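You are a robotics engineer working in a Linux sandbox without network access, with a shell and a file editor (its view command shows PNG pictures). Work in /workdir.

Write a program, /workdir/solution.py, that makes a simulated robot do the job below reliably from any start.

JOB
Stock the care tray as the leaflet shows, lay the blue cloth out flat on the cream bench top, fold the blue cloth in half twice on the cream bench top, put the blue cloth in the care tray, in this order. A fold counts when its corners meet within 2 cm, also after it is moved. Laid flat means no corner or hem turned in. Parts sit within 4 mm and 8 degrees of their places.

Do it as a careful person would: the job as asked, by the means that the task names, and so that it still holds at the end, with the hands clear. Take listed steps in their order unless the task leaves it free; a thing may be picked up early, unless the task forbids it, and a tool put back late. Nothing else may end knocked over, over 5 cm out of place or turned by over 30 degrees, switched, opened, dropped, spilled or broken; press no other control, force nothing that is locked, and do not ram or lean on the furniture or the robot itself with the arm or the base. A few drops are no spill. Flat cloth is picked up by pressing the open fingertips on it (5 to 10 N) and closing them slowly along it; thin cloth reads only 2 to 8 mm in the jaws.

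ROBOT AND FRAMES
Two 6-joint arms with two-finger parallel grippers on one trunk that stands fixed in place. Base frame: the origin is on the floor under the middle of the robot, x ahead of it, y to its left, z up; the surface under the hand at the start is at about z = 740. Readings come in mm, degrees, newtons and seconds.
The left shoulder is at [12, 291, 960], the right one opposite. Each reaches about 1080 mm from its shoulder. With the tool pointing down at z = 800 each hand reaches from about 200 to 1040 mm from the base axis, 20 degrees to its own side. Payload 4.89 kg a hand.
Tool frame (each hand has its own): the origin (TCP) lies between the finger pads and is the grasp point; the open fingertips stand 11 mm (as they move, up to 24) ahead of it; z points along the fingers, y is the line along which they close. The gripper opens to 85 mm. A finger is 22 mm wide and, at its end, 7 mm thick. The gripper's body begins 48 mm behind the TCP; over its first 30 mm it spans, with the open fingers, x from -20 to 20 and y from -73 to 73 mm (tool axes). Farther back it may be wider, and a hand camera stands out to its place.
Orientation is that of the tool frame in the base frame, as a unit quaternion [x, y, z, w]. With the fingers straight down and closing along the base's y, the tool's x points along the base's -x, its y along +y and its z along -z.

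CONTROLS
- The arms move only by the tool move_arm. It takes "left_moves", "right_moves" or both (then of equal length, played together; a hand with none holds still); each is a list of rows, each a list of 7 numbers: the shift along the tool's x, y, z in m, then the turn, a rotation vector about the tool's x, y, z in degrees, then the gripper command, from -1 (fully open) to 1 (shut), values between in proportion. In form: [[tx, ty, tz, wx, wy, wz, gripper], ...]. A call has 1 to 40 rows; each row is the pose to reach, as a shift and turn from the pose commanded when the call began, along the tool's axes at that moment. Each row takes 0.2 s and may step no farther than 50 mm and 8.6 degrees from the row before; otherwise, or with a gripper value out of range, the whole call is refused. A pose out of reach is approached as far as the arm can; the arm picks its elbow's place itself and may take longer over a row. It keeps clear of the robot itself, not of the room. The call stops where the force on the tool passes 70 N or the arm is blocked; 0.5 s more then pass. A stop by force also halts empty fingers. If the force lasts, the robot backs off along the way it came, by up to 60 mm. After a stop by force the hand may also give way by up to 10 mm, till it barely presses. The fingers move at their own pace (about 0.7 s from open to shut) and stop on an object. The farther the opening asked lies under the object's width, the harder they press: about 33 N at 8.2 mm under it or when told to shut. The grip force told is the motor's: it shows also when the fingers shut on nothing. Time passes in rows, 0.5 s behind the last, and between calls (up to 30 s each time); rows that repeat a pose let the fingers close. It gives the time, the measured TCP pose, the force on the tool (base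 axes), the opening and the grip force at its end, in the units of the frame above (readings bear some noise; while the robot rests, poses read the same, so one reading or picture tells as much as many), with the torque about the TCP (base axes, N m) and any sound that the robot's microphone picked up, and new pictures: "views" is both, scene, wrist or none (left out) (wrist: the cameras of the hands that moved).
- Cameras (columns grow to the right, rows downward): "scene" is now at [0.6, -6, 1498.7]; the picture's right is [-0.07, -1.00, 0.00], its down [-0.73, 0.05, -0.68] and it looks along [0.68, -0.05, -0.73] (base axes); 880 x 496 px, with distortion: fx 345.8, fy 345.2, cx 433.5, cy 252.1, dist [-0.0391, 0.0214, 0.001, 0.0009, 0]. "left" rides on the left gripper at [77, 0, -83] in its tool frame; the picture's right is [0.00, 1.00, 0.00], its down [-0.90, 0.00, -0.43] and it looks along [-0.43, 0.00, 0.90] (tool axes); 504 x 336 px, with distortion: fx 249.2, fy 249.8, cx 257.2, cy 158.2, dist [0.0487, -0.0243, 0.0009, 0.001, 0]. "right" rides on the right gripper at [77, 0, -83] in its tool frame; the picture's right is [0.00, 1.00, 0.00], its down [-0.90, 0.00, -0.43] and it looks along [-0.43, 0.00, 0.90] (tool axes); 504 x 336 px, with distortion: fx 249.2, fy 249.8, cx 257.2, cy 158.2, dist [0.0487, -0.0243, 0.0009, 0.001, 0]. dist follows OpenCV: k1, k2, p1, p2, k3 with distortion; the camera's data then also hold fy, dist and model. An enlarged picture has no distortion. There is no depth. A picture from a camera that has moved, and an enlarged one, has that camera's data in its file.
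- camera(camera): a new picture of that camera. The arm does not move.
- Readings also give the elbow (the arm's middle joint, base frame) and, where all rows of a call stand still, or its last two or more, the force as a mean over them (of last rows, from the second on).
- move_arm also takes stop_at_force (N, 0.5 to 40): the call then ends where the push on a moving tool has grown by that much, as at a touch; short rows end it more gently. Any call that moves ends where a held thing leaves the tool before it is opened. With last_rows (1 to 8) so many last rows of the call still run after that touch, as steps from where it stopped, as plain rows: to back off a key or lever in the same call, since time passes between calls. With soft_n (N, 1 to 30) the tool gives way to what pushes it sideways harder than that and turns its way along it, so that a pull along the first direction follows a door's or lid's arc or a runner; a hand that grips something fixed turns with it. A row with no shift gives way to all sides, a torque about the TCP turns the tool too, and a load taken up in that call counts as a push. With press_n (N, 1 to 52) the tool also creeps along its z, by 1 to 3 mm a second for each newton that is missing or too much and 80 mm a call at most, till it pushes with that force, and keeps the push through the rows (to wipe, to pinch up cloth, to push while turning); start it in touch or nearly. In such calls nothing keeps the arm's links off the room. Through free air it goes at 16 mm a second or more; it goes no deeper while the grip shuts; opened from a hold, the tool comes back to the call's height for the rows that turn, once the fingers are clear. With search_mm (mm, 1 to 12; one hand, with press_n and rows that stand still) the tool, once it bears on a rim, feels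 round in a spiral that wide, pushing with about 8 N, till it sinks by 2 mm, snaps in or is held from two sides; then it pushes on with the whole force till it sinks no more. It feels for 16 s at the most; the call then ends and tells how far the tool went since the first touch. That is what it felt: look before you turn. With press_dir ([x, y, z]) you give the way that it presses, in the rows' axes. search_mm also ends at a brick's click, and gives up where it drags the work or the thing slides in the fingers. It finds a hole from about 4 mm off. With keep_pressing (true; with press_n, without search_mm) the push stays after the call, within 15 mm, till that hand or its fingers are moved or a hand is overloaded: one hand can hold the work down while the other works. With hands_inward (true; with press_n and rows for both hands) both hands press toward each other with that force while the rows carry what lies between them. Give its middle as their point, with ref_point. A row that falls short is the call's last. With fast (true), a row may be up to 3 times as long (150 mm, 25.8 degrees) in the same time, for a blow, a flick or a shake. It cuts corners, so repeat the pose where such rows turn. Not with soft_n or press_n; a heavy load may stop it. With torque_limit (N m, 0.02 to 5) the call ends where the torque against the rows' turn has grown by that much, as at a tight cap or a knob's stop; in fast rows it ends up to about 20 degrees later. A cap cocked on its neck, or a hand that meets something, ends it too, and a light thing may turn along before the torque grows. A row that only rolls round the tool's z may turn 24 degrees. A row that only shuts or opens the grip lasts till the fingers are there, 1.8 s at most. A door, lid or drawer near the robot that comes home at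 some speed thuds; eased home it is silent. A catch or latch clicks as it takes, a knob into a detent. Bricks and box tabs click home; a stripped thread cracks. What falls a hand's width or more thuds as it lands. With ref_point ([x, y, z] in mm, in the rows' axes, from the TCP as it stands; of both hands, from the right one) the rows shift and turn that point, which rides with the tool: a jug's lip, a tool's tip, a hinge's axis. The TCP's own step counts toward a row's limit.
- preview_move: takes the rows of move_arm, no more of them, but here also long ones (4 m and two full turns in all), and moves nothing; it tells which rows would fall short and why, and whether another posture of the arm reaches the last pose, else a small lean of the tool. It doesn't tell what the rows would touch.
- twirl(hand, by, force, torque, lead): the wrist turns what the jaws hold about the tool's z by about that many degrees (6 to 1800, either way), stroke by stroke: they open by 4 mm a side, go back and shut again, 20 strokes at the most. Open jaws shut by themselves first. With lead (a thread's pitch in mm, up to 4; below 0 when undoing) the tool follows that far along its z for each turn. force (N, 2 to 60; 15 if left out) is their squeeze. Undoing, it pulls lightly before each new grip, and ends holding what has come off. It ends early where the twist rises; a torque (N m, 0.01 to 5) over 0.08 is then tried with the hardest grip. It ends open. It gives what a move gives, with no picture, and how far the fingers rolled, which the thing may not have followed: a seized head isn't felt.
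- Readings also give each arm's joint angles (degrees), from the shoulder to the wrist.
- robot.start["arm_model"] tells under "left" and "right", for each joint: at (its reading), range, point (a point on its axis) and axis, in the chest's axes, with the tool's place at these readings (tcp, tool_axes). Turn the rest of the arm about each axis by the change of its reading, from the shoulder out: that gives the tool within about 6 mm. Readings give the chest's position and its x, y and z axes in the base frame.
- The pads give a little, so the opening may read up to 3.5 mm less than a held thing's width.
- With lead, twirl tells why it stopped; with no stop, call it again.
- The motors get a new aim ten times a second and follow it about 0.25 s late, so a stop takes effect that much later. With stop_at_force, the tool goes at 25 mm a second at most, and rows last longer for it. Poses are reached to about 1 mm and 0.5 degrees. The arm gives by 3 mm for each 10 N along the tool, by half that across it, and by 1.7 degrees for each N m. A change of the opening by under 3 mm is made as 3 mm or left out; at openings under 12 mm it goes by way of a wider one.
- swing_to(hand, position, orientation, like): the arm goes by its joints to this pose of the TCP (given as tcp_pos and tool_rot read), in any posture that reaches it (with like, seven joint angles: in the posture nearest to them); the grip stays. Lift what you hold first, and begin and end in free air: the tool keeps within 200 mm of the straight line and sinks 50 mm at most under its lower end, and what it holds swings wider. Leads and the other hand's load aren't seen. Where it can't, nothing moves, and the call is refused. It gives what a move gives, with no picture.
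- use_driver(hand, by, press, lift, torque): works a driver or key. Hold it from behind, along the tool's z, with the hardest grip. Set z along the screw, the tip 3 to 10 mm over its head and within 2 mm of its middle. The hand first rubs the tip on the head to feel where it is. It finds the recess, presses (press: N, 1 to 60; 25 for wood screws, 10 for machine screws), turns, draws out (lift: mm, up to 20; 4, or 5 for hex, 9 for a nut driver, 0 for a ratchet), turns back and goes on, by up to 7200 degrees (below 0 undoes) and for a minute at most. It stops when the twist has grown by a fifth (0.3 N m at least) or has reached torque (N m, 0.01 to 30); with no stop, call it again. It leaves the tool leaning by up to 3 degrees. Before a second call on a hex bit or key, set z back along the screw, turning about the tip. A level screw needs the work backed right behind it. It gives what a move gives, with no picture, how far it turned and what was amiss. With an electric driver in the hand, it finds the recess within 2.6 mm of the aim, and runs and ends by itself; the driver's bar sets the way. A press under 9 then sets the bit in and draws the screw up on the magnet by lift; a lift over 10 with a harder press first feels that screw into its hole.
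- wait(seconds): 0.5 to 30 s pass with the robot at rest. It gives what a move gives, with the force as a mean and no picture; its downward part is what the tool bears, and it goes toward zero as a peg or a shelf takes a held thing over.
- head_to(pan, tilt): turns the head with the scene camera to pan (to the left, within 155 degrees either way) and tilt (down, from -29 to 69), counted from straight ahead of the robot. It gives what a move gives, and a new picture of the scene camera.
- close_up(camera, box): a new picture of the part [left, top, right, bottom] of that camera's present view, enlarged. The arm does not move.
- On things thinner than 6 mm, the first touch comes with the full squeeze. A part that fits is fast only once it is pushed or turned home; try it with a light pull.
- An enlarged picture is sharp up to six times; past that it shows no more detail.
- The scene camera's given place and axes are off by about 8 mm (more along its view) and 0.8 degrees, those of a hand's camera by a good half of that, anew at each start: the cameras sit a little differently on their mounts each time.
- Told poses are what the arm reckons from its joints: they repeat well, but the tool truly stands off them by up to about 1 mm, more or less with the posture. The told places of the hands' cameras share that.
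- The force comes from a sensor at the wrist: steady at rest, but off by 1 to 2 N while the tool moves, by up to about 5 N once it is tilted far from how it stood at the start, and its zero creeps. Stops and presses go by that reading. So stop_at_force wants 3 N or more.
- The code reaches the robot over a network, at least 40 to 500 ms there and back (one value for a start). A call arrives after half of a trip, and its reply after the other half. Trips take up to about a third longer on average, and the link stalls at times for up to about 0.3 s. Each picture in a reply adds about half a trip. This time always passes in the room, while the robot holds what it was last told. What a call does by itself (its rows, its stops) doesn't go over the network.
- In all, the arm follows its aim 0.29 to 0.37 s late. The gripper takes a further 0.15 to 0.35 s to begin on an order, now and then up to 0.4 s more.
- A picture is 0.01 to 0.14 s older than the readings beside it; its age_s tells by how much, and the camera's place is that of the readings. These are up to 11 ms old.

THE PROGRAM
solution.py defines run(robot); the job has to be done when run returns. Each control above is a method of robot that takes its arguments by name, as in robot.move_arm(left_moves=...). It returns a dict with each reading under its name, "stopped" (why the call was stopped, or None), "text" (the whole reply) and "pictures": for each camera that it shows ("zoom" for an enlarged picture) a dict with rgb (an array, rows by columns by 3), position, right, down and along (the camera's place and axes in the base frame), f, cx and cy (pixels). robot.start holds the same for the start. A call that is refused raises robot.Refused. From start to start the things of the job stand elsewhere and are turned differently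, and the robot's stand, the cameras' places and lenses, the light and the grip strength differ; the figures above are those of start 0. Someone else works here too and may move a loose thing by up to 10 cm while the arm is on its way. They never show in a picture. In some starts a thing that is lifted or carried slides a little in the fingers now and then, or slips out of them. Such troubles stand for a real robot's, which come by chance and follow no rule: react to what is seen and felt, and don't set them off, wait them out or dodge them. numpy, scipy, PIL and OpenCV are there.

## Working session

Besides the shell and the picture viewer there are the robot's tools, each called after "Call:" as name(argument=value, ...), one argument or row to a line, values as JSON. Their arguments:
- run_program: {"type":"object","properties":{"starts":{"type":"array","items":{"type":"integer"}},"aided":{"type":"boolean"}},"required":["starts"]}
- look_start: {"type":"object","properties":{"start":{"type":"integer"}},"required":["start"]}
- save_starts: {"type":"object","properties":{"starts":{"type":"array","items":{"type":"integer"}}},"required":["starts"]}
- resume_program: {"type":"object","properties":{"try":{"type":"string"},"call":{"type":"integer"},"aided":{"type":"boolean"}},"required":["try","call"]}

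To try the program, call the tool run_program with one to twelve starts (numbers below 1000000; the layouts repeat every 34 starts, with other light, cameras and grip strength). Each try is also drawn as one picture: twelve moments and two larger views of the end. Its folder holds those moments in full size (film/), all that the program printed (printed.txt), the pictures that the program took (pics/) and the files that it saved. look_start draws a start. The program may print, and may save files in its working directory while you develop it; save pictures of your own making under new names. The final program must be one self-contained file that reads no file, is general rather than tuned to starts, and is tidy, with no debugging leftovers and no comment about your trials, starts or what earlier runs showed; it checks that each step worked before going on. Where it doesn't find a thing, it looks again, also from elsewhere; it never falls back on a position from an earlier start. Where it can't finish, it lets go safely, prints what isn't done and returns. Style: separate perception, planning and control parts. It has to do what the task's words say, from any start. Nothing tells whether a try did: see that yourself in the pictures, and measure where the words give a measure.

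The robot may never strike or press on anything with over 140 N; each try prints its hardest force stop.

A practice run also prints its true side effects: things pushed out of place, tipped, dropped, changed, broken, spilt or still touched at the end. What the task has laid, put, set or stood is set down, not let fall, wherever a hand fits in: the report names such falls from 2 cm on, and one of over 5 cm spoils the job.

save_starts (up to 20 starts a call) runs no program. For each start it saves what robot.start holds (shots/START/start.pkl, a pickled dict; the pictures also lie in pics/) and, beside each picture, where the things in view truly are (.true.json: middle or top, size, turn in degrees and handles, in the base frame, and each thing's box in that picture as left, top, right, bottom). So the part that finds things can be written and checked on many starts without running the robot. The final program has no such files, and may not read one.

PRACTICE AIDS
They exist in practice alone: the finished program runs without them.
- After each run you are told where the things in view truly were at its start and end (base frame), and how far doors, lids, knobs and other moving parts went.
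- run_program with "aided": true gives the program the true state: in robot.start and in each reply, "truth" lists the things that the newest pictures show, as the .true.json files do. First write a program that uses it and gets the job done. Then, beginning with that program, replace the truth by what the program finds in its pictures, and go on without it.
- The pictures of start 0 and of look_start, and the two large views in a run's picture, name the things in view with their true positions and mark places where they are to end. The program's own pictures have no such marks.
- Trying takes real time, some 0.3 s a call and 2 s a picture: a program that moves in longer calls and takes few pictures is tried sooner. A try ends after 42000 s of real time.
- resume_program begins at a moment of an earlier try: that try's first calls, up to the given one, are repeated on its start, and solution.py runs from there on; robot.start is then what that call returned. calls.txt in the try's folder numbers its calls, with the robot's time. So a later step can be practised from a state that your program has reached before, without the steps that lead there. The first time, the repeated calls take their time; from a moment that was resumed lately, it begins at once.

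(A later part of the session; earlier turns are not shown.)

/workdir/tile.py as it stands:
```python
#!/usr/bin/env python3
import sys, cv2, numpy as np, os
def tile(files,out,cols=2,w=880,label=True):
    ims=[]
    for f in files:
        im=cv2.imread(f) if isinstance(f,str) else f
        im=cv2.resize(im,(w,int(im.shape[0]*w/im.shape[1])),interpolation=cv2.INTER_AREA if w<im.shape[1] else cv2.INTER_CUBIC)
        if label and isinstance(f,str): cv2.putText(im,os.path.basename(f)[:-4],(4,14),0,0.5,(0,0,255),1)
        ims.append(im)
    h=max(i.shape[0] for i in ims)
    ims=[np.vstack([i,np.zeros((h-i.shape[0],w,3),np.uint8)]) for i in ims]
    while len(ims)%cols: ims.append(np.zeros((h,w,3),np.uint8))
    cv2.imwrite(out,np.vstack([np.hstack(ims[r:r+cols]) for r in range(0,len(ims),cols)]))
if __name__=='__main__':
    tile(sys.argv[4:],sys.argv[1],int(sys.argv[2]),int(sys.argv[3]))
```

Call:
run_program(
  starts=[0,1,2,4,6,9],
  aided=true,
)

```text
start 0: the program ran to its end; ended at 71 s after 32 calls; force stops 0; side effects: none; picture: runs/005_start0/film.png
truly, at the start (base frame, mm): care tray middle [657.0, -250.0, 760.0], turned -94.0 degrees; worktop oil bottle middle [721.0, -503.0, 793.0], turned 64.0 degrees; wood soap bottle middle [525.0, -538.0, 789.0], turned -122.0 degrees; beeswax jar middle [616.0, -499.0, 766.0], turned 174.0 degrees; touch-up stick middle [866.0, -277.0, 775.0], turned 145.0 degrees; touch-up pen middle [886.0, -156.0, 776.0], turned -83.0 degrees; blue cloth middle [673.0, 76.0, 758.0], its own corners [[610.0, 171.0, 741.0], [649.0, 75.0, 741.0], [789.0, 17.0, 741.0], [631.0, 72.0, 782.0]], 20% lying open; cream bench top top [880.0, -100.0, 740.0], turned -90.0 degrees; care tray top [661.0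, -204.0, 746.0], turned -94.0 degrees
truly, at the end (base frame, mm): care tray middle [657.0, -250.0, 760.0], turned -94.0 degrees; worktop oil bottle middle [721.0, -503.0, 793.0], turned 64.0 degrees; wood soap bottle middle [525.0, -538.0, 789.0], turned -122.0 degrees; beeswax jar middle [616.0, -499.0, 766.0], turned 174.0 degrees; touch-up stick middle [866.0, -277.0, 775.0], turned 145.0 degrees; touch-up pen middle [886.0, -156.0, 776.0], turned -83.0 degrees; blue cloth middle [713.0, 103.0, 760.0], its own corners [[627.0, 145.0, 760.0], [681.0, 46.0, 741.0], [677.0, 2.0, 743.0], [757.0, 72.0, 741.0]], 23% lying open; cream bench top top [880.0, -100.0, 740.0], turned -90.0 degrees; care tray top [661.0, -204.0, 746.0], turned -94.0 degrees
0.2, 790.0)
pinched t=9.4 real=16 l [621.5, 154.7, 766.6] F[0.7, -0.2, 2.9] op 2.0 gf 24 r [399.9, -449.5, 1049.6] F[0.3, 0.2, 0.0] op 85.2 gf 0 
     ([[623.0, 152.0, 752.0], [649.0, 71.0, 740.0], [789.0, 17.0, 741.0], [627.0, 66.0, 776.0]], 0.18, 783.0)
hang t=14.1 real=29 l [599.5, 140.5, 1130.2] F[0.3, 0.0, -0.6] op 2.0 gf 24 r [400.0, -449.5, 1049.5] F[0.4, 0.2, -0.1] op 85.2 gf 0 
     ([[603.0, 140.0, 1116.0], [594.0, 140.0, 854.0], [612.0, 113.0, 775.0], [589.0, 138.0, 928.0]], 0.09, 1136.0)
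  short left 119.6 clock: 24.3
left_tcp_pos: [854.8, 140.9, 943.8]
left_tool_rot: [0.002, 0.995, -0.001, -0.101]
left_ft_force: [0.4, -0.5, -0.7]
left_torque: [0.09, 0.04, -0.02]
left_opening: 85.2
left_grip_force: 0.0

laid t=24.3 real=57 l [854.8, 140.9, 943.8] F[0.4, -0.5, -0.7] op 85.2 gf 0 r [400.0, -449.5, 1049.5] F[0.4, 0.2, -0.2] op 85.2 gf 0 
     ([[900.0, 149.0, 746.0], [707.0, 174.0, 754.0], [615.0, 71.0, 745.0], [793.0, 99.0, 743.0]], 0.34, 775.0)
pinched t=51.5 real=123 l [633.4, 77.8, 766.2] F[-0.4, 0.3, 1.2] op 0.8 gf 25 r [400.0, -449.5, 1049.5] F[0.1, 0.2, -0.2] op 85.2 gf 0 
     ([[898.0, 148.0, 746.0], [707.0, 174.0, 752.0], [610.0, 91.0, 743.0], [793.0, 99.0, 743.0]], 0.33, 775.0)
hang t=55.6 real=137 l [701.7, 90.9, 1148.6] F[0.2, 0.0, -0.3] op 0.4 gf 24 r [400.0, -449.5, 1049.5] F[0.2, 0.1, -0.3] op 85.2 gf 0 
     ([[721.0, 160.0, 768.0], [660.0, 107.0, 902.0], [670.0, 110.0, 1120.0], [686.0, 61.0, 836.0]], 0.13, 1128.0)
  STOP stopped in row 8 (left hand): the held thing left the tool; the commanded pose is now the measured one
hang t=58.1 real=145 l [701.9, 90.7, 1148.8] F[0.3, 0.1, -0.3] op 0.0 gf 16 r [400.0, -449.5, 1049.5] F[0.3, 0.1, -0.3] op 85.2 gf 0 
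     ([[627.0, 145.0, 760.0], [680.0, 46.0, 741.0], [677.0, 1.0, 743.0], [757.0, 72.0, 741.0]], 0.23, 807.0)
  short left 58.7 clock: 61.3
left_tcp_pos: [823.8, 124.8, 1127.5]
left_tool_rot: [-0.243, 0.97, -0.002, 0.001]
left_ft_force: [-0.6, 0.4, 0.4]
left_torque: [-0.05, -0.1, -0.01]
left_opening: 0.0
left_grip_force: 16.2

  short left 40.4 clock: 70.2
left_tcp_pos: [772.6, 139.3, 1026.2]
left_tool_rot: [-0.029, 0.981, 0.001, -0.193]
left_ft_force: [1.8, -1.0, -1.5]
left_torque: [0.16, 0.32, -0.06]
left_opening: 85.2
left_grip_force: 0.1
laid t=70.2 real=157 l [772.6, 139.3, 1026.2] F[1.8, -1.0, -1.5] op 85.2 gf 0 r [399.8, -449.6, 1049.6] F[0.4, 0.1, 0.0] op 85.2 gf 0 
     ([[627.0, 145.0, 760.0], [681.0, 46.0, 741.0], [677.0, 2.0, 743.0], [757.0, 72.0, 741.0]], 0.23, 807.0)

start 1: the program ran to its end; ended at 65 s after 32 calls; force stops 0; side effects: none; picture: runs/005_start1/film.png
truly, at the start (base frame, mm): care tray middle [660.0, -220.0, 760.0], turned -90.0 degrees; worktop oil bottle middle [703.0, -525.0, 793.0], turned -90.0 degrees; wood soap bottle middle [539.0, -427.0, 789.0], turned -2.0 degrees; beeswax jar middle [886.0, -215.0, 766.0], turned -69.0 degrees; touch-up stick middle [895.0, -307.0, 775.0], turned -139.0 degrees; touch-up pen middle [897.0, -132.0, 776.0], turned -73.0 degrees; blue cloth middle [661.0, 143.0, 757.0], its own corners [[657.0, 269.0, 741.0], [666.0, 164.0, 740.0], [752.0, 32.0, 741.0], [601.0, 159.0, 741.0]], 26% lying open; cream bench top top [880.0, -50.0, 740.0], turned -90.0 degrees; care tray top [660.0, -174.0, 746.0], turned -90.0 degrees
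truly, at the end (base frame, mm): care tray middle [660.0, -220.0, 760.0], turned -90.0 degrees; worktop oil bottle middle [703.0, -525.0, 793.0], turned -90.0 degrees; wood soap bottle middle [539.0, -427.0, 789.0], turned -2.0 degrees; beeswax jar middle [886.0, -215.0, 766.0], turned -69.0 degrees; touch-up stick middle [895.0, -307.0, 775.0], turned -139.0 degrees; touch-up pen middle [897.0, -132.0, 776.0], turned -73.0 degrees; blue cloth middle [832.0, 168.0, 755.0], its own corners [[929.0, 201.0, 778.0], [755.0, 152.0, 766.0], [755.0, 159.0, 746.0], [824.0, 154.0, 741.0]], 25% lying open; cream bench top top [880.0, -50.0, 740.0], turned -90.0 degrees; care tray top [660.0, -174.0, 746.0], turned -90.0 degrees
] op 85.2 gf 0 
     ([[654.0, 243.0, 740.0], [667.0, 164.0, 740.0], [752.0, 32.0, 741.0], [601.0, 159.0, 741.0]], 0.25, 791.0)
hang t=25.5 real=61 l [600.5, 170.8, 1130.2] F[-0.1, 0.1, -0.2] op 1.6 gf 10 r [400.4, -449.7, 1049.7] F[-0.5, 0.5, -0.2] op 85.2 gf 0 
     ([[599.0, 162.0, 1095.0], [598.0, 180.0, 883.0], [655.0, 203.0, 781.0], [584.0, 191.0, 934.0]], 0.11, 1149.0)
  short left 98.6 clock: 34.8
left_tcp_pos: [846.6, 169.1, 963.1]
left_tool_rot: [0.002, 0.993, 0.0, -0.12]
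left_ft_force: [-0.2, -0.6, 0.7]
left_torque: [0.09, -0.04, -0.05]
left_opening: 84.8
left_grip_force: 0.1
lef
laid t=34.8 real=97 l [846.6, 169.1, 963.1] F[-0.2, -0.6, 0.7] op 84.8 gf 0 r [400.4, -449.6, 1049.7] F[-0.5, 0.3, -0.3] op 85.2 gf 0 
     ([[886.0, 162.0, 753.0], [702.0, 204.0, 776.0], [699.0, 199.0, 741.0], [754.0, 73.0, 741.0]], 0.4, 776.0)
pinched t=47.0 real=144 l [719.4, 195.1, 768.3] F[0.3, -1.1, 6.3] op 4.0 gf 7 r [400.3, -449.7, 1049.7] F[0.0, 0.3, 0.1] op 85.2 gf 0 
     ([[884.0, 164.0, 759.0], [702.0, 197.0, 772.0], [696.0, 200.0, 740.0], [755.0, 71.0, 741.0]], 0.37, 774.0)
  short left 3.8 clock: 50.8
left_tcp_pos: [701.4, 119.5, 1146.5]
left_tool_rot: [0.0, 1.0, 0.0, -0.002]
left_ft_force: [-0.2, -0.1, -0.3]
left_mean force: [-0.45, -0.08, 0.43]
left_torque: [0.03, -0.02, -0.03]
left_o
hang t=50.8 real=165 l [701.4, 119.5, 1146.5] F[-0.2, -0.1, -0.3] op 3.6 gf 6 r [400.4, -449.7, 1049.7] F[-0.2, -0.1, 0.0] op 85.2 gf 0 
     ([[804.0, 162.0, 921.0], [686.0, 119.0, 1152.0], [679.0, 109.0, 1055.0], [708.0, 124.0, 966.0]], 0.12, 1152.0)
hang t=53.4 real=180 l [702.3, 119.5, 1146.9] F[-0.1, 0.0, 0.2] op 3.6 gf 6 r [400.4, -449.7, 1049.7] F[-0.1, -0.1, 0.3] op 85.2 gf 0 
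     ([[670.0, 215.0, 911.0], [703.0, 106.0, 1154.0], [711.0, 93.0, 1053.0], [691.0, 115.0, 964.0]], 0.12, 1154.0)
  short left 44.8 clock: 56.5
left_tcp_pos: [836.9, 159.4, 1126.3]
left_tool_rot: [-0.185, 0.983, 0.002, 0.002]
left_ft_force: [0.0, -0.3, 0.4]
left_torque: [0.04, 0.0, 0.0]
left_opening: 3.6
left_grip_force: 5.4
left_
  short left 32.9 clock: 64.9
left_tcp_pos: [778.6, 170.0, 1030.7]
left_tool_rot: [-0.017, 0.98, -0.001, -0.197]
left_ft_force: [0.0, -0.9, -0.6]
left_torque: [0.12, 0.03, -0.09]
left_opening: 85.2
left_grip_force: 0.1
laid t=64.9 real=208 l [778.6, 170.0, 1030.7] F[0.0, -0.9, -0.6] op 85.2 gf 0 r [400.5, -449.6, 1049.7] F[-0.3, -0.1, 0.4] op 85.2 gf 0 
     ([[929.0, 201.0, 778.0], [755.0, 152.0, 766.0], [755.0, 159.0, 746.0], [824.0, 154.0, 741.0]], 0.25, 791.0)

start 2: the program ran to its end; ended at 58 s after 32 calls; force stops 0; side effects: none; picture: runs/005_start2/film.png
truly, at the start (base frame, mm): care tray middle [654.0, -105.0, 760.0], turned -93.0 degrees; worktop oil bottle middle [717.0, -393.0, 793.0], turned -23.0 degrees; wood soap bottle middle [629.0, -412.0, 789.0], turned -64.0 degrees; beeswax jar middle [867.0, -240.0, 766.0], turned -28.0 degrees; touch-up stick middle [845.0, 21.0, 775.0], turned -83.0 degrees; touch-up pen middle [809.0, 86.0, 776.0], turned -92.0 degrees; blue cloth middle [702.0, 305.0, 757.0], its own corners [[629.0, 402.0, 741.0], [664.0, 311.0, 743.0], [813.0, 267.0, 741.0], [689.0, 310.0, 780.0]], 19% lying open; cream bench top top [880.0, 100.0, 740.0], turned -90.0 degrees; care tray top [657.0, -59.0, 746.0], turned -93.0 degrees
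truly, at the end (base frame, mm): care tray middle [654.0, -105.0, 760.0], turned -93.0 degrees; worktop oil bottle middle [717.0, -393.0, 793.0], turned -23.0 degrees; wood soap bottle middle [629.0, -412.0, 789.0], turned -64.0 degrees; beeswax jar middle [867.0, -240.0, 766.0], turned -28.0 degrees; touch-up stick middle [845.0, 21.0, 775.0], turned -83.0 degrees; touch-up pen middle [809.0, 86.0, 776.0], turned -92.0 degrees; blue cloth middle [719.0, 278.0, 753.0], its own corners [[824.0, 276.0, 757.0], [786.0, 204.0, 747.0], [528.0, 271.0, 744.0], [731.0, 378.0, 741.0]], 39% lying open; cream bench top top [880.0, 100.0, 740.0], turned -90.0 degrees; care tray top [657.0, -59.0, 746.0], turned -93.0 degrees; care kit leaflet middle [1100.0, 72.0, 873.0], turned -101.0 degrees
2.0, 741.0], [664.0, 311.0, 743.0], [813.0, 267.0, 741.0], [689.0, 310.0, 780.0]], 0.19, 791.0)
pinched t=10.9 real=17 l [640.8, 385.9, 766.6] F[-1.0, 1.2, 3.5] op 1.6 gf 18 r [400.0, -450.2, 1049.7] F[-0.2, 0.6, 0.3] op 85.2 gf 0 
     ([[623.0, 388.0, 741.0], [663.0, 309.0, 741.0], [813.0, 267.0, 741.0], [689.0, 308.0, 778.0]], 0.18, 791.0)
hang t=15.4 real=31 l [599.9, 283.8, 1129.5] F[-0.7, 0.9, -0.2] op 1.6 gf 18 r [400.0, -450.2, 1049.7] F[0.1, -0.6, 0.4] op 85.2 gf 0 
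     ([[585.0, 276.0, 1092.0], [650.0, 328.0, 856.0], [667.0, 288.0, 755.0], [579.0, 299.0, 908.0]], 0.11, 1135.0)
  short left 36.6 clock: 25.0
left_tcp_pos: [818.7, 286.0, 1018.5]
left_tool_rot: [-0.001, 0.984, 0.001, -0.18]
left_ft_force: [-0.4, 0.6, -0.7]
left_torque: [-0.07, -0.04, 0.05]
left_opening: 85.2
left_grip_force: 0.0
laid t=25.0 real=58 l [818.7, 286.0, 1018.5] F[-0.4, 0.6, -0.7] op 85.2 gf 0 r [400.0, -450.2, 1049.6] F[-0.1, -0.2, 0.3] op 85.2 gf 0 
     ([[903.0, 284.0, 773.0], [676.0, 324.0, 750.0], [656.0, 325.0, 741.0], [719.0, 243.0, 763.0]], 0.36, 781.0)
pinched t=38.1 real=89 l [674.0, 315.4, 766.9] F[-1.1, 0.3, 4.3] op 1.6 gf 19 r [399.9, -450.3, 1049.7] F[-0.6, -0.2, 0.6] op 85.2 gf 0 
     ([[904.0, 283.0, 773.0], [685.0, 310.0, 742.0], [659.0, 334.0, 743.0], [718.0, 252.0, 761.0]], 0.34, 781.0)
hang t=41.9 real=104 l [699.5, 234.3, 1148.0] F[-0.5, 0.3, -0.4] op 1.2 gf 19 r [400.0, -450.3, 1049.6] F[-0.4, -0.3, 0.4] op 85.2 gf 0 
     ([[712.0, 196.0, 741.0], [714.0, 187.0, 851.0], [681.0, 224.0, 1137.0], [722.0, 270.0, 861.0]], 0.1, 1137.0)
hang t=44.4 real=111 l [700.1, 234.7, 1147.8] F[0.4, 0.7, -0.1] op 1.2 gf 19 r [400.0, -450.2, 1049.7] F[-0.4, -0.4, 0.3] op 85.2 gf 0 
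     ([[739.0, 239.0, 742.0], [734.0, 233.0, 844.0], [713.0, 220.0, 1135.0], [651.0, 265.0, 864.0]], 0.11, 1135.0)
  short left 8.8 clock: 47.8
left_tcp_pos: [871.3, 283.6, 1120.6]
left_tool_rot: [-0.035, 0.999, -0.001, 0.002]
left_ft_force: [-1.3, 0.9, -0.6]
left_torque: [-0.13, -0.2, 0.01]
left_opening: 1.2
left_grip_force: 18.6
  short left 15.5 clock: 58.0
left_tcp_pos: [793.0, 284.1, 1040.8]
left_tool_rot: [0.0, 0.978, -0.002, -0.21]
left_ft_force: [0.3, 0.4, -0.7]
left_torque: [-0.05, 0.05, 0.04]
left_opening: 85.2
left_grip_force: 0.1
lef
laid t=58.0 real=147 l [793.0, 284.1, 1040.8] F[0.3, 0.4, -0.7] op 85.2 gf 0 r [400.2, -449.6, 1049.4] F[-0.3, 0.1, 0.6] op 85.2 gf 0 
     ([[824.0, 276.0, 757.0], [786.0, 204.0, 747.0], [528.0, 271.0, 744.0], [731.0, 378.0, 741.0]], 0.39, 780.0)

start 4: the program ran to its end; ended at 81 s after 32 calls; force stops 0; side effects: none; picture: runs/005_start4/film.png
truly, at the start (base frame, mm): care tray middle [640.0, -70.0, 760.0], turned -96.0 degrees; worktop oil bottle middle [858.0, -146.0, 793.0], turned -87.0 degrees; wood soap bottle middle [714.0, -287.0, 789.0], turned 97.0 degrees; beeswax jar middle [537.0, -362.0, 766.0], turned 64.0 degrees; touch-up stick middle [835.0, 27.0, 775.0], turned -139.0 degrees; touch-up pen middle [859.0, -16.0, 776.0], turned -117.0 degrees; blue cloth middle [676.0, 261.0, 756.0], its own corners [[654.0, 382.0, 745.0], [667.0, 281.0, 740.0], [799.0, 201.0, 749.0], [592.0, 263.0, 741.0]], 28% lying open; cream bench top top [880.0, 100.0, 740.0], turned -90.0 degrees; care tray top [645.0, -25.0, 746.0], turned -96.0 degrees
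truly, at the end (base frame, mm): care tray middle [640.0, -70.0, 760.0], turned -96.0 degrees; worktop oil bottle middle [858.0, -146.0, 793.0], turned -87.0 degrees; wood soap bottle middle [714.0, -287.0, 789.0], turned 97.0 degrees; beeswax jar middle [537.0, -362.0, 766.0], turned 64.0 degrees; touch-up stick middle [835.0, 27.0, 775.0], turned -139.0 degrees; touch-up pen middle [859.0, -16.0, 776.0], turned -117.0 degrees; blue cloth middle [658.0, 324.0, 752.0], its own corners [[768.0, 271.0, 749.0], [650.0, 296.0, 742.0], [548.0, 334.0, 741.0], [692.0, 301.0, 741.0]], 29% lying open; cream bench top top [880.0, 100.0, 740.0], turned -90.0 degrees; care tray top [645.0, -25.0, 746.0], turned -96.0 degrees
 t=0.0 real=0 l [632.5, 362.1, 991.3] F[0.0, 0.0, 0.0] op 85.1 gf 0 r [531.6, -177.9, 1049.3] F[0.0, 0.0, 0.0] op 85.1 gf 0 
     ([[654.0, 382.0, 745.0], [667.0, 281.0, 740.0], [799.0, 201.0, 749.0], [592.0, 263.0, 741.0]], 0.28, 792.0)
pinched t=24.4 real=41 l [657.1, 363.0, 765.7] F[0.5, 0.8, 0.9] op 1.5 gf 25 r [399.9, -449.8, 1050.4] F[0.2, -0.1, -0.2] op 85.1 gf 0 
     ([[653.0, 385.0, 754.0], [667.0, 280.0, 740.0], [799.0, 201.0, 749.0], [590.0, 260.0, 741.0]], 0.26, 782.0)
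hang t=29.4 real=60 l [600.6, 319.6, 1130.4] F[0.1, 0.6, -0.4] op 1.5 gf 25 r [399.9, -449.7, 1050.4] F[0.2, -0.8, 0.0] op 85.1 gf 0 
     ([[580.0, 320.0, 1119.0], [630.0, 350.0, 874.0], [601.0, 343.0, 762.0], [574.0, 303.0, 897.0]], 0.11, 1134.0)
  short left 32.0 clock: 38.8
left_tcp_pos: [817.4, 319.2, 1023.0]
left_tool_rot: [-0.001, 0.982, 0.002, -0.187]
left_ft_force: [-0.3, -0.3, 1.4]
left_torque: [0.04, -0.05, -0.09]
left_opening: 85.1
left_grip_force: 0.
laid t=38.8 real=97 l [817.4, 319.2, 1023.0] F[-0.3, -0.3, 1.4] op 85.1 gf 0 r [399.7, -449.8, 1050.4] F[-0.5, -0.5, -0.3] op 85.1 gf 0 
     ([[898.0, 300.0, 776.0], [704.0, 424.0, 743.0], [669.0, 300.0, 741.0], [721.0, 291.0, 752.0]], 0.4, 777.0)
pinched t=60.3 real=162 l [688.9, 303.9, 765.7] F[0.2, 0.2, 3.2] op 3.3 gf 33 r [399.8, -449.8, 1050.4] F[0.3, -0.3, -0.2] op 85.1 gf 0 
     ([[897.0, 292.0, 773.0], [691.0, 406.0, 742.0], [666.0, 314.0, 741.0], [724.0, 308.0, 747.0]], 0.36, 775.0)
hang t=64.0 real=181 l [698.6, 269.9, 1150.0] F[0.6, 0.0, -0.3] op 3.0 gf 33 r [399.9, -449.8, 1050.4] F[0.2, -0.3, -0.1] op 85.1 gf 0 
     ([[760.0, 210.0, 938.0], [687.0, 270.0, 1049.0], [673.0, 298.0, 1095.0], [729.0, 258.0, 999.0]], 0.13, 1156.0)
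hang t=66.6 real=192 l [698.7, 269.9, 1149.9] F[0.5, 0.1, 0.3] op 3.3 gf 32 r [399.9, -449.8, 1050.4] F[0.2, 0.0, 0.1] op 85.1 gf 0 
     ([[757.0, 339.0, 935.0], [706.0, 256.0, 1051.0], [671.0, 244.0, 1088.0], [715.0, 304.0, 996.0]], 0.13, 1156.0)
  short left 11.0 clock: 80.5
left_tcp_pos: [795.5, 320.3, 1044.7]
left_tool_rot: [0.0, 0.978, -0.002, -0.21]
left_ft_force: [-0.5, 0.2, 0.1]
left_torque: [-0.02, -0.04, -0.06]
left_opening: 85.1
left_grip_force: 0.2
l
laid t=80.5 real=231 l [795.5, 320.3, 1044.7] F[-0.5, 0.2, 0.1] op 85.1 gf 0 r [399.9, -450.0, 1050.6] F[0.0, 0.2, -0.1] op 85.1 gf 0 
     ([[768.0, 271.0, 749.0], [650.0, 296.0, 742.0], [548.0, 334.0, 741.0], [692.0, 301.0, 741.0]], 0.29, 776.0)

start 6: the program ran to its end; ended at 70 s after 32 calls; force stops 0; side effects: none; picture: runs/005_start6/film.png
truly, at the start (base frame, mm): care tray middle [684.0, -160.0, 760.0], turned -91.0 degrees; worktop oil bottle middle [868.0, -189.0, 793.0], turned -43.0 degrees; wood soap bottle middle [795.0, -368.0, 789.0], turned -171.0 degrees; beeswax jar middle [632.0, -370.0, 766.0], turned -156.0 degrees; touch-up stick middle [781.0, -466.0, 775.0], turned -48.0 degrees; touch-up pen middle [936.0, -128.0, 776.0], turned -121.0 degrees; blue cloth middle [698.0, 180.0, 756.0], its own corners [[686.0, 300.0, 743.0], [708.0, 211.0, 741.0], [780.0, 75.0, 741.0], [709.0, 238.0, 779.0]], 24% lying open; cream bench top top [930.0, 0.0, 740.0], turned -90.0 degrees; care tray top [684.0, -114.0, 746.0], turned -91.0 degrees
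truly, at the end (base frame, mm): care tray middle [684.0, -160.0, 760.0], turned -91.0 degrees; worktop oil bottle middle [868.0, -189.0, 793.0], turned -43.0 degrees; wood soap bottle middle [795.0, -368.0, 789.0], turned -171.0 degrees; beeswax jar middle [632.0, -370.0, 766.0], turned -156.0 degrees; touch-up stick middle [781.0, -466.0, 775.0], turned -48.0 degrees; touch-up pen middle [936.0, -128.0, 776.0], turned -121.0 degrees; blue cloth middle [741.0, 222.0, 751.0], its own corners [[785.0, 172.0, 741.0], [815.0, 257.0, 761.0], [541.0, 229.0, 749.0], [827.0, 241.0, 759.0]], 24% lying open; cream bench top top [930.0, 0.0, 740.0], turned -90.0 degrees; care tray top [684.0, -114.0, 746.0], turned -91.0 degrees
0.0, 743.0], [708.0, 211.0, 741.0], [780.0, 75.0, 741.0], [709.0, 238.0, 779.0]], 0.24, 789.0)
pinched t=16.2 real=36 l [689.2, 280.1, 766.8] F[0.5, 0.0, 3.0] op 3.6 gf 8 r [399.9, -449.6, 1049.4] F[0.1, 0.4, -0.2] op 85.2 gf 0 
     ([[685.0, 297.0, 742.0], [706.0, 213.0, 741.0], [779.0, 75.0, 741.0], [724.0, 240.0, 762.0]], 0.23, 788.0)
hang t=21.9 real=60 l [600.3, 230.1, 1129.9] F[0.4, -0.3, -0.6] op 2.7 gf 4 r [400.0, -449.5, 1049.4] F[0.0, -0.1, -0.1] op 85.2 gf 0 
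     ([[573.0, 232.0, 1109.0], [637.0, 241.0, 1067.0], [644.0, 238.0, 845.0], [617.0, 283.0, 958.0]], 0.1, 1143.0)
  short left 61.7 clock: 32.7
left_tcp_pos: [830.2, 231.2, 996.2]
left_tool_rot: [-0.002, 0.987, -0.004, -0.158]
left_ft_force: [0.0, -1.0, 0.2]
left_torque: [0.17, 0.04, -0.07]
left_opening: 85.2
left_grip_force: 0.0

laid t=32.7 real=111 l [830.2, 231.2, 996.2] F[0.0, -1.0, 0.2] op 85.2 gf 0 r [399.9, -449.5, 1049.4] F[0.0, -0.4, 0.0] op 85.2 gf 0 
     ([[870.0, 207.0, 761.0], [890.0, 214.0, 742.0], [695.0, 234.0, 741.0], [810.0, 264.0, 740.0]], 0.31, 787.0)
pinched t=46.5 real=137 l [714.7, 230.6, 766.1] F[0.1, 0.1, 2.8] op 1.5 gf 23 r [399.9, -449.5, 1049.4] F[-0.5, -0.3, -0.1] op 85.2 gf 0 
     ([[869.0, 207.0, 760.0], [889.0, 215.0, 743.0], [697.0, 233.0, 751.0], [810.0, 264.0, 741.0]], 0.28, 787.0)
hang t=51.0 real=153 l [701.1, 180.4, 1148.8] F[0.1, 0.2, -0.7] op 1.5 gf 23 r [400.0, -449.5, 1049.4] F[-0.5, -0.2, 0.3] op 85.2 gf 0 
     ([[718.0, 115.0, 758.0], [790.0, 232.0, 892.0], [683.0, 180.0, 1134.0], [695.0, 223.0, 864.0]], 0.13, 1134.0)
hang t=54.3 real=168 l [701.1, 180.2, 1149.2] F[0.4, -0.3, -0.2] op 1.5 gf 23 r [400.0, -449.5, 1049.4] F[-0.3, -0.4, 0.0] op 85.2 gf 0 
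     ([[760.0, 191.0, 756.0], [646.0, 192.0, 885.0], [701.0, 163.0, 1134.0], [656.0, 207.0, 862.0]], 0.11, 1134.0)
  short left 22.7 clock: 58.3
left_tcp_pos: [858.0, 224.5, 1121.7]
left_tool_rot: [-0.092, 0.996, -0.002, 0.001]
left_ft_force: [0.0, 0.0, -0.6]
left_torque: [0.03, 0.01, 0.03]
left_opening: 1.5
left_grip_force: 23.6
l
  short left 22.9 clock: 69.0
left_tcp_pos: [786.4, 228.8, 1037.1]
left_tool_rot: [-0.006, 0.979, 0.001, -0.205]
left_ft_force: [-0.5, -0.8, 0.1]
left_torque: [0.11, -0.04, -0.07]
left_opening: 85.2
left_grip_force: 0.
laid t=69.0 real=203 l [786.4, 228.8, 1037.1] F[-0.5, -0.8, 0.1] op 85.2 gf 0 r [399.9, -449.5, 1049.4] F[-0.1, -0.5, -0.2] op 85.2 gf 0 
     ([[785.0, 172.0, 741.0], [815.0, 257.0, 761.0], [541.0, 229.0, 749.0], [827.0, 241.0, 759.0]], 0.24, 788.0)

start 9: the program ran to its end; ended at 76 s after 32 calls; force stops 0; side effects: none; picture: runs/005_start9/film.png
truly, at the start (base frame, mm): care tray middle [716.0, -127.0, 760.0], turned -86.0 degrees; worktop oil bottle middle [756.0, -406.0, 793.0], turned 25.0 degrees; wood soap bottle middle [544.0, -280.0, 789.0], turned -43.0 degrees; beeswax jar middle [634.0, -346.0, 766.0], turned -157.0 degrees; touch-up stick middle [893.0, -286.0, 775.0], turned -159.0 degrees; touch-up pen middle [864.0, -70.0, 776.0], turned -113.0 degrees; blue cloth middle [673.0, 205.0, 757.0], its own corners [[634.0, 320.0, 744.0], [645.0, 221.0, 742.0], [777.0, 131.0, 741.0], [610.0, 175.0, 741.0]], 23% lying open; cream bench top top [930.0, 50.0, 740.0], turned -90.0 degrees; care tray top [713.0, -81.0, 746.0], turned -86.0 degrees
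truly, at the end (base frame, mm): care tray middle [716.0, -127.0, 760.0], turned -86.0 degrees; worktop oil bottle middle [756.0, -406.0, 793.0], turned 25.0 degrees; wood soap bottle middle [544.0, -280.0, 789.0], turned -43.0 degrees; beeswax jar middle [634.0, -346.0, 766.0], turned -157.0 degrees; touch-up stick middle [893.0, -286.0, 775.0], turned -159.0 degrees; touch-up pen middle [864.0, -70.0, 776.0], turned -113.0 degrees; blue cloth middle [740.0, 293.0, 753.0], its own corners [[793.0, 364.0, 756.0], [807.0, 247.0, 749.0], [543.0, 266.0, 741.0], [804.0, 233.0, 752.0]], 29% lying open; cream bench top top [930.0, 50.0, 740.0], turned -90.0 degrees; care tray top [713.0, -81.0, 746.0], turned -86.0 degrees
0, 744.0], [645.0, 221.0, 742.0], [777.0, 131.0, 741.0], [610.0, 175.0, 741.0]], 0.23, 794.0)
pinched t=19.9 real=37 l [640.5, 300.9, 766.1] F[0.0, -0.1, 1.3] op 11.2 gf 34 r [400.3, -450.2, 1050.2] F[0.4, 0.1, -0.6] op 85.0 gf 0 
     ([[625.0, 324.0, 741.0], [643.0, 218.0, 741.0], [777.0, 131.0, 741.0], [609.0, 173.0, 741.0]], 0.23, 790.0)
hang t=24.9 real=55 l [600.6, 261.9, 1129.9] F[0.3, -0.3, 0.1] op 11.2 gf 34 r [400.3, -450.2, 1050.2] F[-0.2, 0.1, -0.1] op 85.0 gf 0 
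     ([[576.0, 254.0, 1101.0], [603.0, 281.0, 1028.0], [622.0, 252.0, 868.0], [629.0, 209.0, 948.0]], 0.09, 1150.0)
  short left 46.6 clock: 35.7
left_tcp_pos: [823.0, 262.6, 1009.5]
left_tool_rot: [-0.001, 0.985, 0.001, -0.173]
left_ft_force: [-0.4, -1.6, 0.4]
left_torque: [0.24, -0.07, -0.07]
left_opening: 85.0
left_grip_force: 0.
laid t=35.7 real=98 l [823.0, 262.6, 1009.5] F[-0.4, -1.6, 0.4] op 85.0 gf 0 r [400.2, -450.2, 1050.2] F[0.7, 0.1, -0.6] op 85.0 gf 0 
     ([[877.0, 261.0, 767.0], [850.0, 288.0, 757.0], [725.0, 249.0, 741.0], [811.0, 217.0, 762.0]], 0.23, 792.0)
pinched t=53.8 real=140 l [745.0, 248.7, 764.5] F[0.1, -0.2, -0.3] op 2.4 gf 6 r [399.8, -450.1, 1050.1] F[0.4, 0.3, 0.0] op 85.0 gf 0 
     ([[877.0, 261.0, 767.0], [851.0, 290.0, 757.0], [724.0, 248.0, 748.0], [811.0, 218.0, 762.0]], 0.22, 792.0)
hang t=58.0 real=156 l [699.4, 214.3, 1150.3] F[-0.1, -0.3, -0.2] op 2.4 gf 6 r [399.8, -450.1, 1050.1] F[0.9, 0.2, -0.1] op 85.0 gf 0 
     ([[751.0, 316.0, 893.0], [760.0, 179.0, 908.0], [679.0, 214.0, 1134.0], [770.0, 144.0, 921.0]], 0.11, 1153.0)
hang t=61.0 real=169 l [699.5, 214.1, 1150.4] F[0.0, -0.5, -0.4] op 2.4 gf 6 r [399.8, -450.1, 1050.1] F[0.3, 0.1, 0.1] op 85.0 gf 0 
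     ([[650.0, 164.0, 883.0], [684.0, 292.0, 904.0], [700.0, 193.0, 1134.0], [712.0, 309.0, 912.0]], 0.11, 1152.0)
  short left 13.4 clock: 64.8
left_tcp_pos: [866.9, 260.2, 1120.6]
left_tool_rot: [-0.055, 0.998, -0.001, 0.001]
left_ft_force: [0.2, 0.6, 0.2]
left_torque: [-0.09, 0.02, 0.01]
left_opening: 2.4
left_grip_force: 6.1
le
  short left 17.2 clock: 74.9
left_tcp_pos: [790.8, 263.2, 1040.7]
left_tool_rot: [0.0, 0.978, -0.002, -0.207]
left_ft_force: [-0.3, -1.0, -0.3]
left_torque: [0.13, -0.04, -0.05]
left_opening: 85.0
left_grip_force: 0.0
laid t=74.9 real=201 l [790.8, 263.2, 1040.7] F[-0.3, -1.0, -0.3] op 85.0 gf 0 r [399.9, -450.1, 1050.1] F[0.3, 0.1, -0.2] op 85.0 gf 0 
     ([[793.0, 364.0, 756.0], [807.0, 247.0, 749.0], [543.0, 266.0, 741.0], [804.0, 233.0, 752.0]], 0.29, 781.0)
```

```bash
cd /workdir; ls runs
```

```text
003_start0
004_start0
005_start0
005_start1
005_start2
005_start4
005_start6
005_start9
```

```bash
cd /workdir; cat runs/005_start4/calls.txt | tr '\n' ';'; ./tile.py v/a.png 6 330 $(for s in 0 1 2 4 6 9; do ls runs/005_start$s/pics/*_zoom.png; done)
```

```text
1 2.3 s move_arm;2 5.2 s move_arm;3 6.7 s move_arm;4 24.4 s move_arm;5 25.9 s move_arm;6 29.4 s move_arm;7 29.5 s camera;8 29.6 s close_up;9 33.7 s move_arm;10 35.6 s move_arm;11 36.9 s move_arm;12 38.8 s move_arm;13 38.9 s camera;14 39.0 s close_up;15 41.3 s move_arm;16 43.0 s move_arm;17 60.3 s move_arm;18 60.4 s camera;19 60.5 s close_up;20 64.0 s move_arm;21 64.1 s camera;22 64.2 s close_up;23 66.6 s move_arm;24 66.6 s camera;25 66.8 s close_up;26 70.7 s move_arm;27 74.8 s move_arm;28 76.9 s move_arm;29 78.0 s move_arm;30 80.5 s move_arm;31 80.6 s camera;32 80.7 s close_up;
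```

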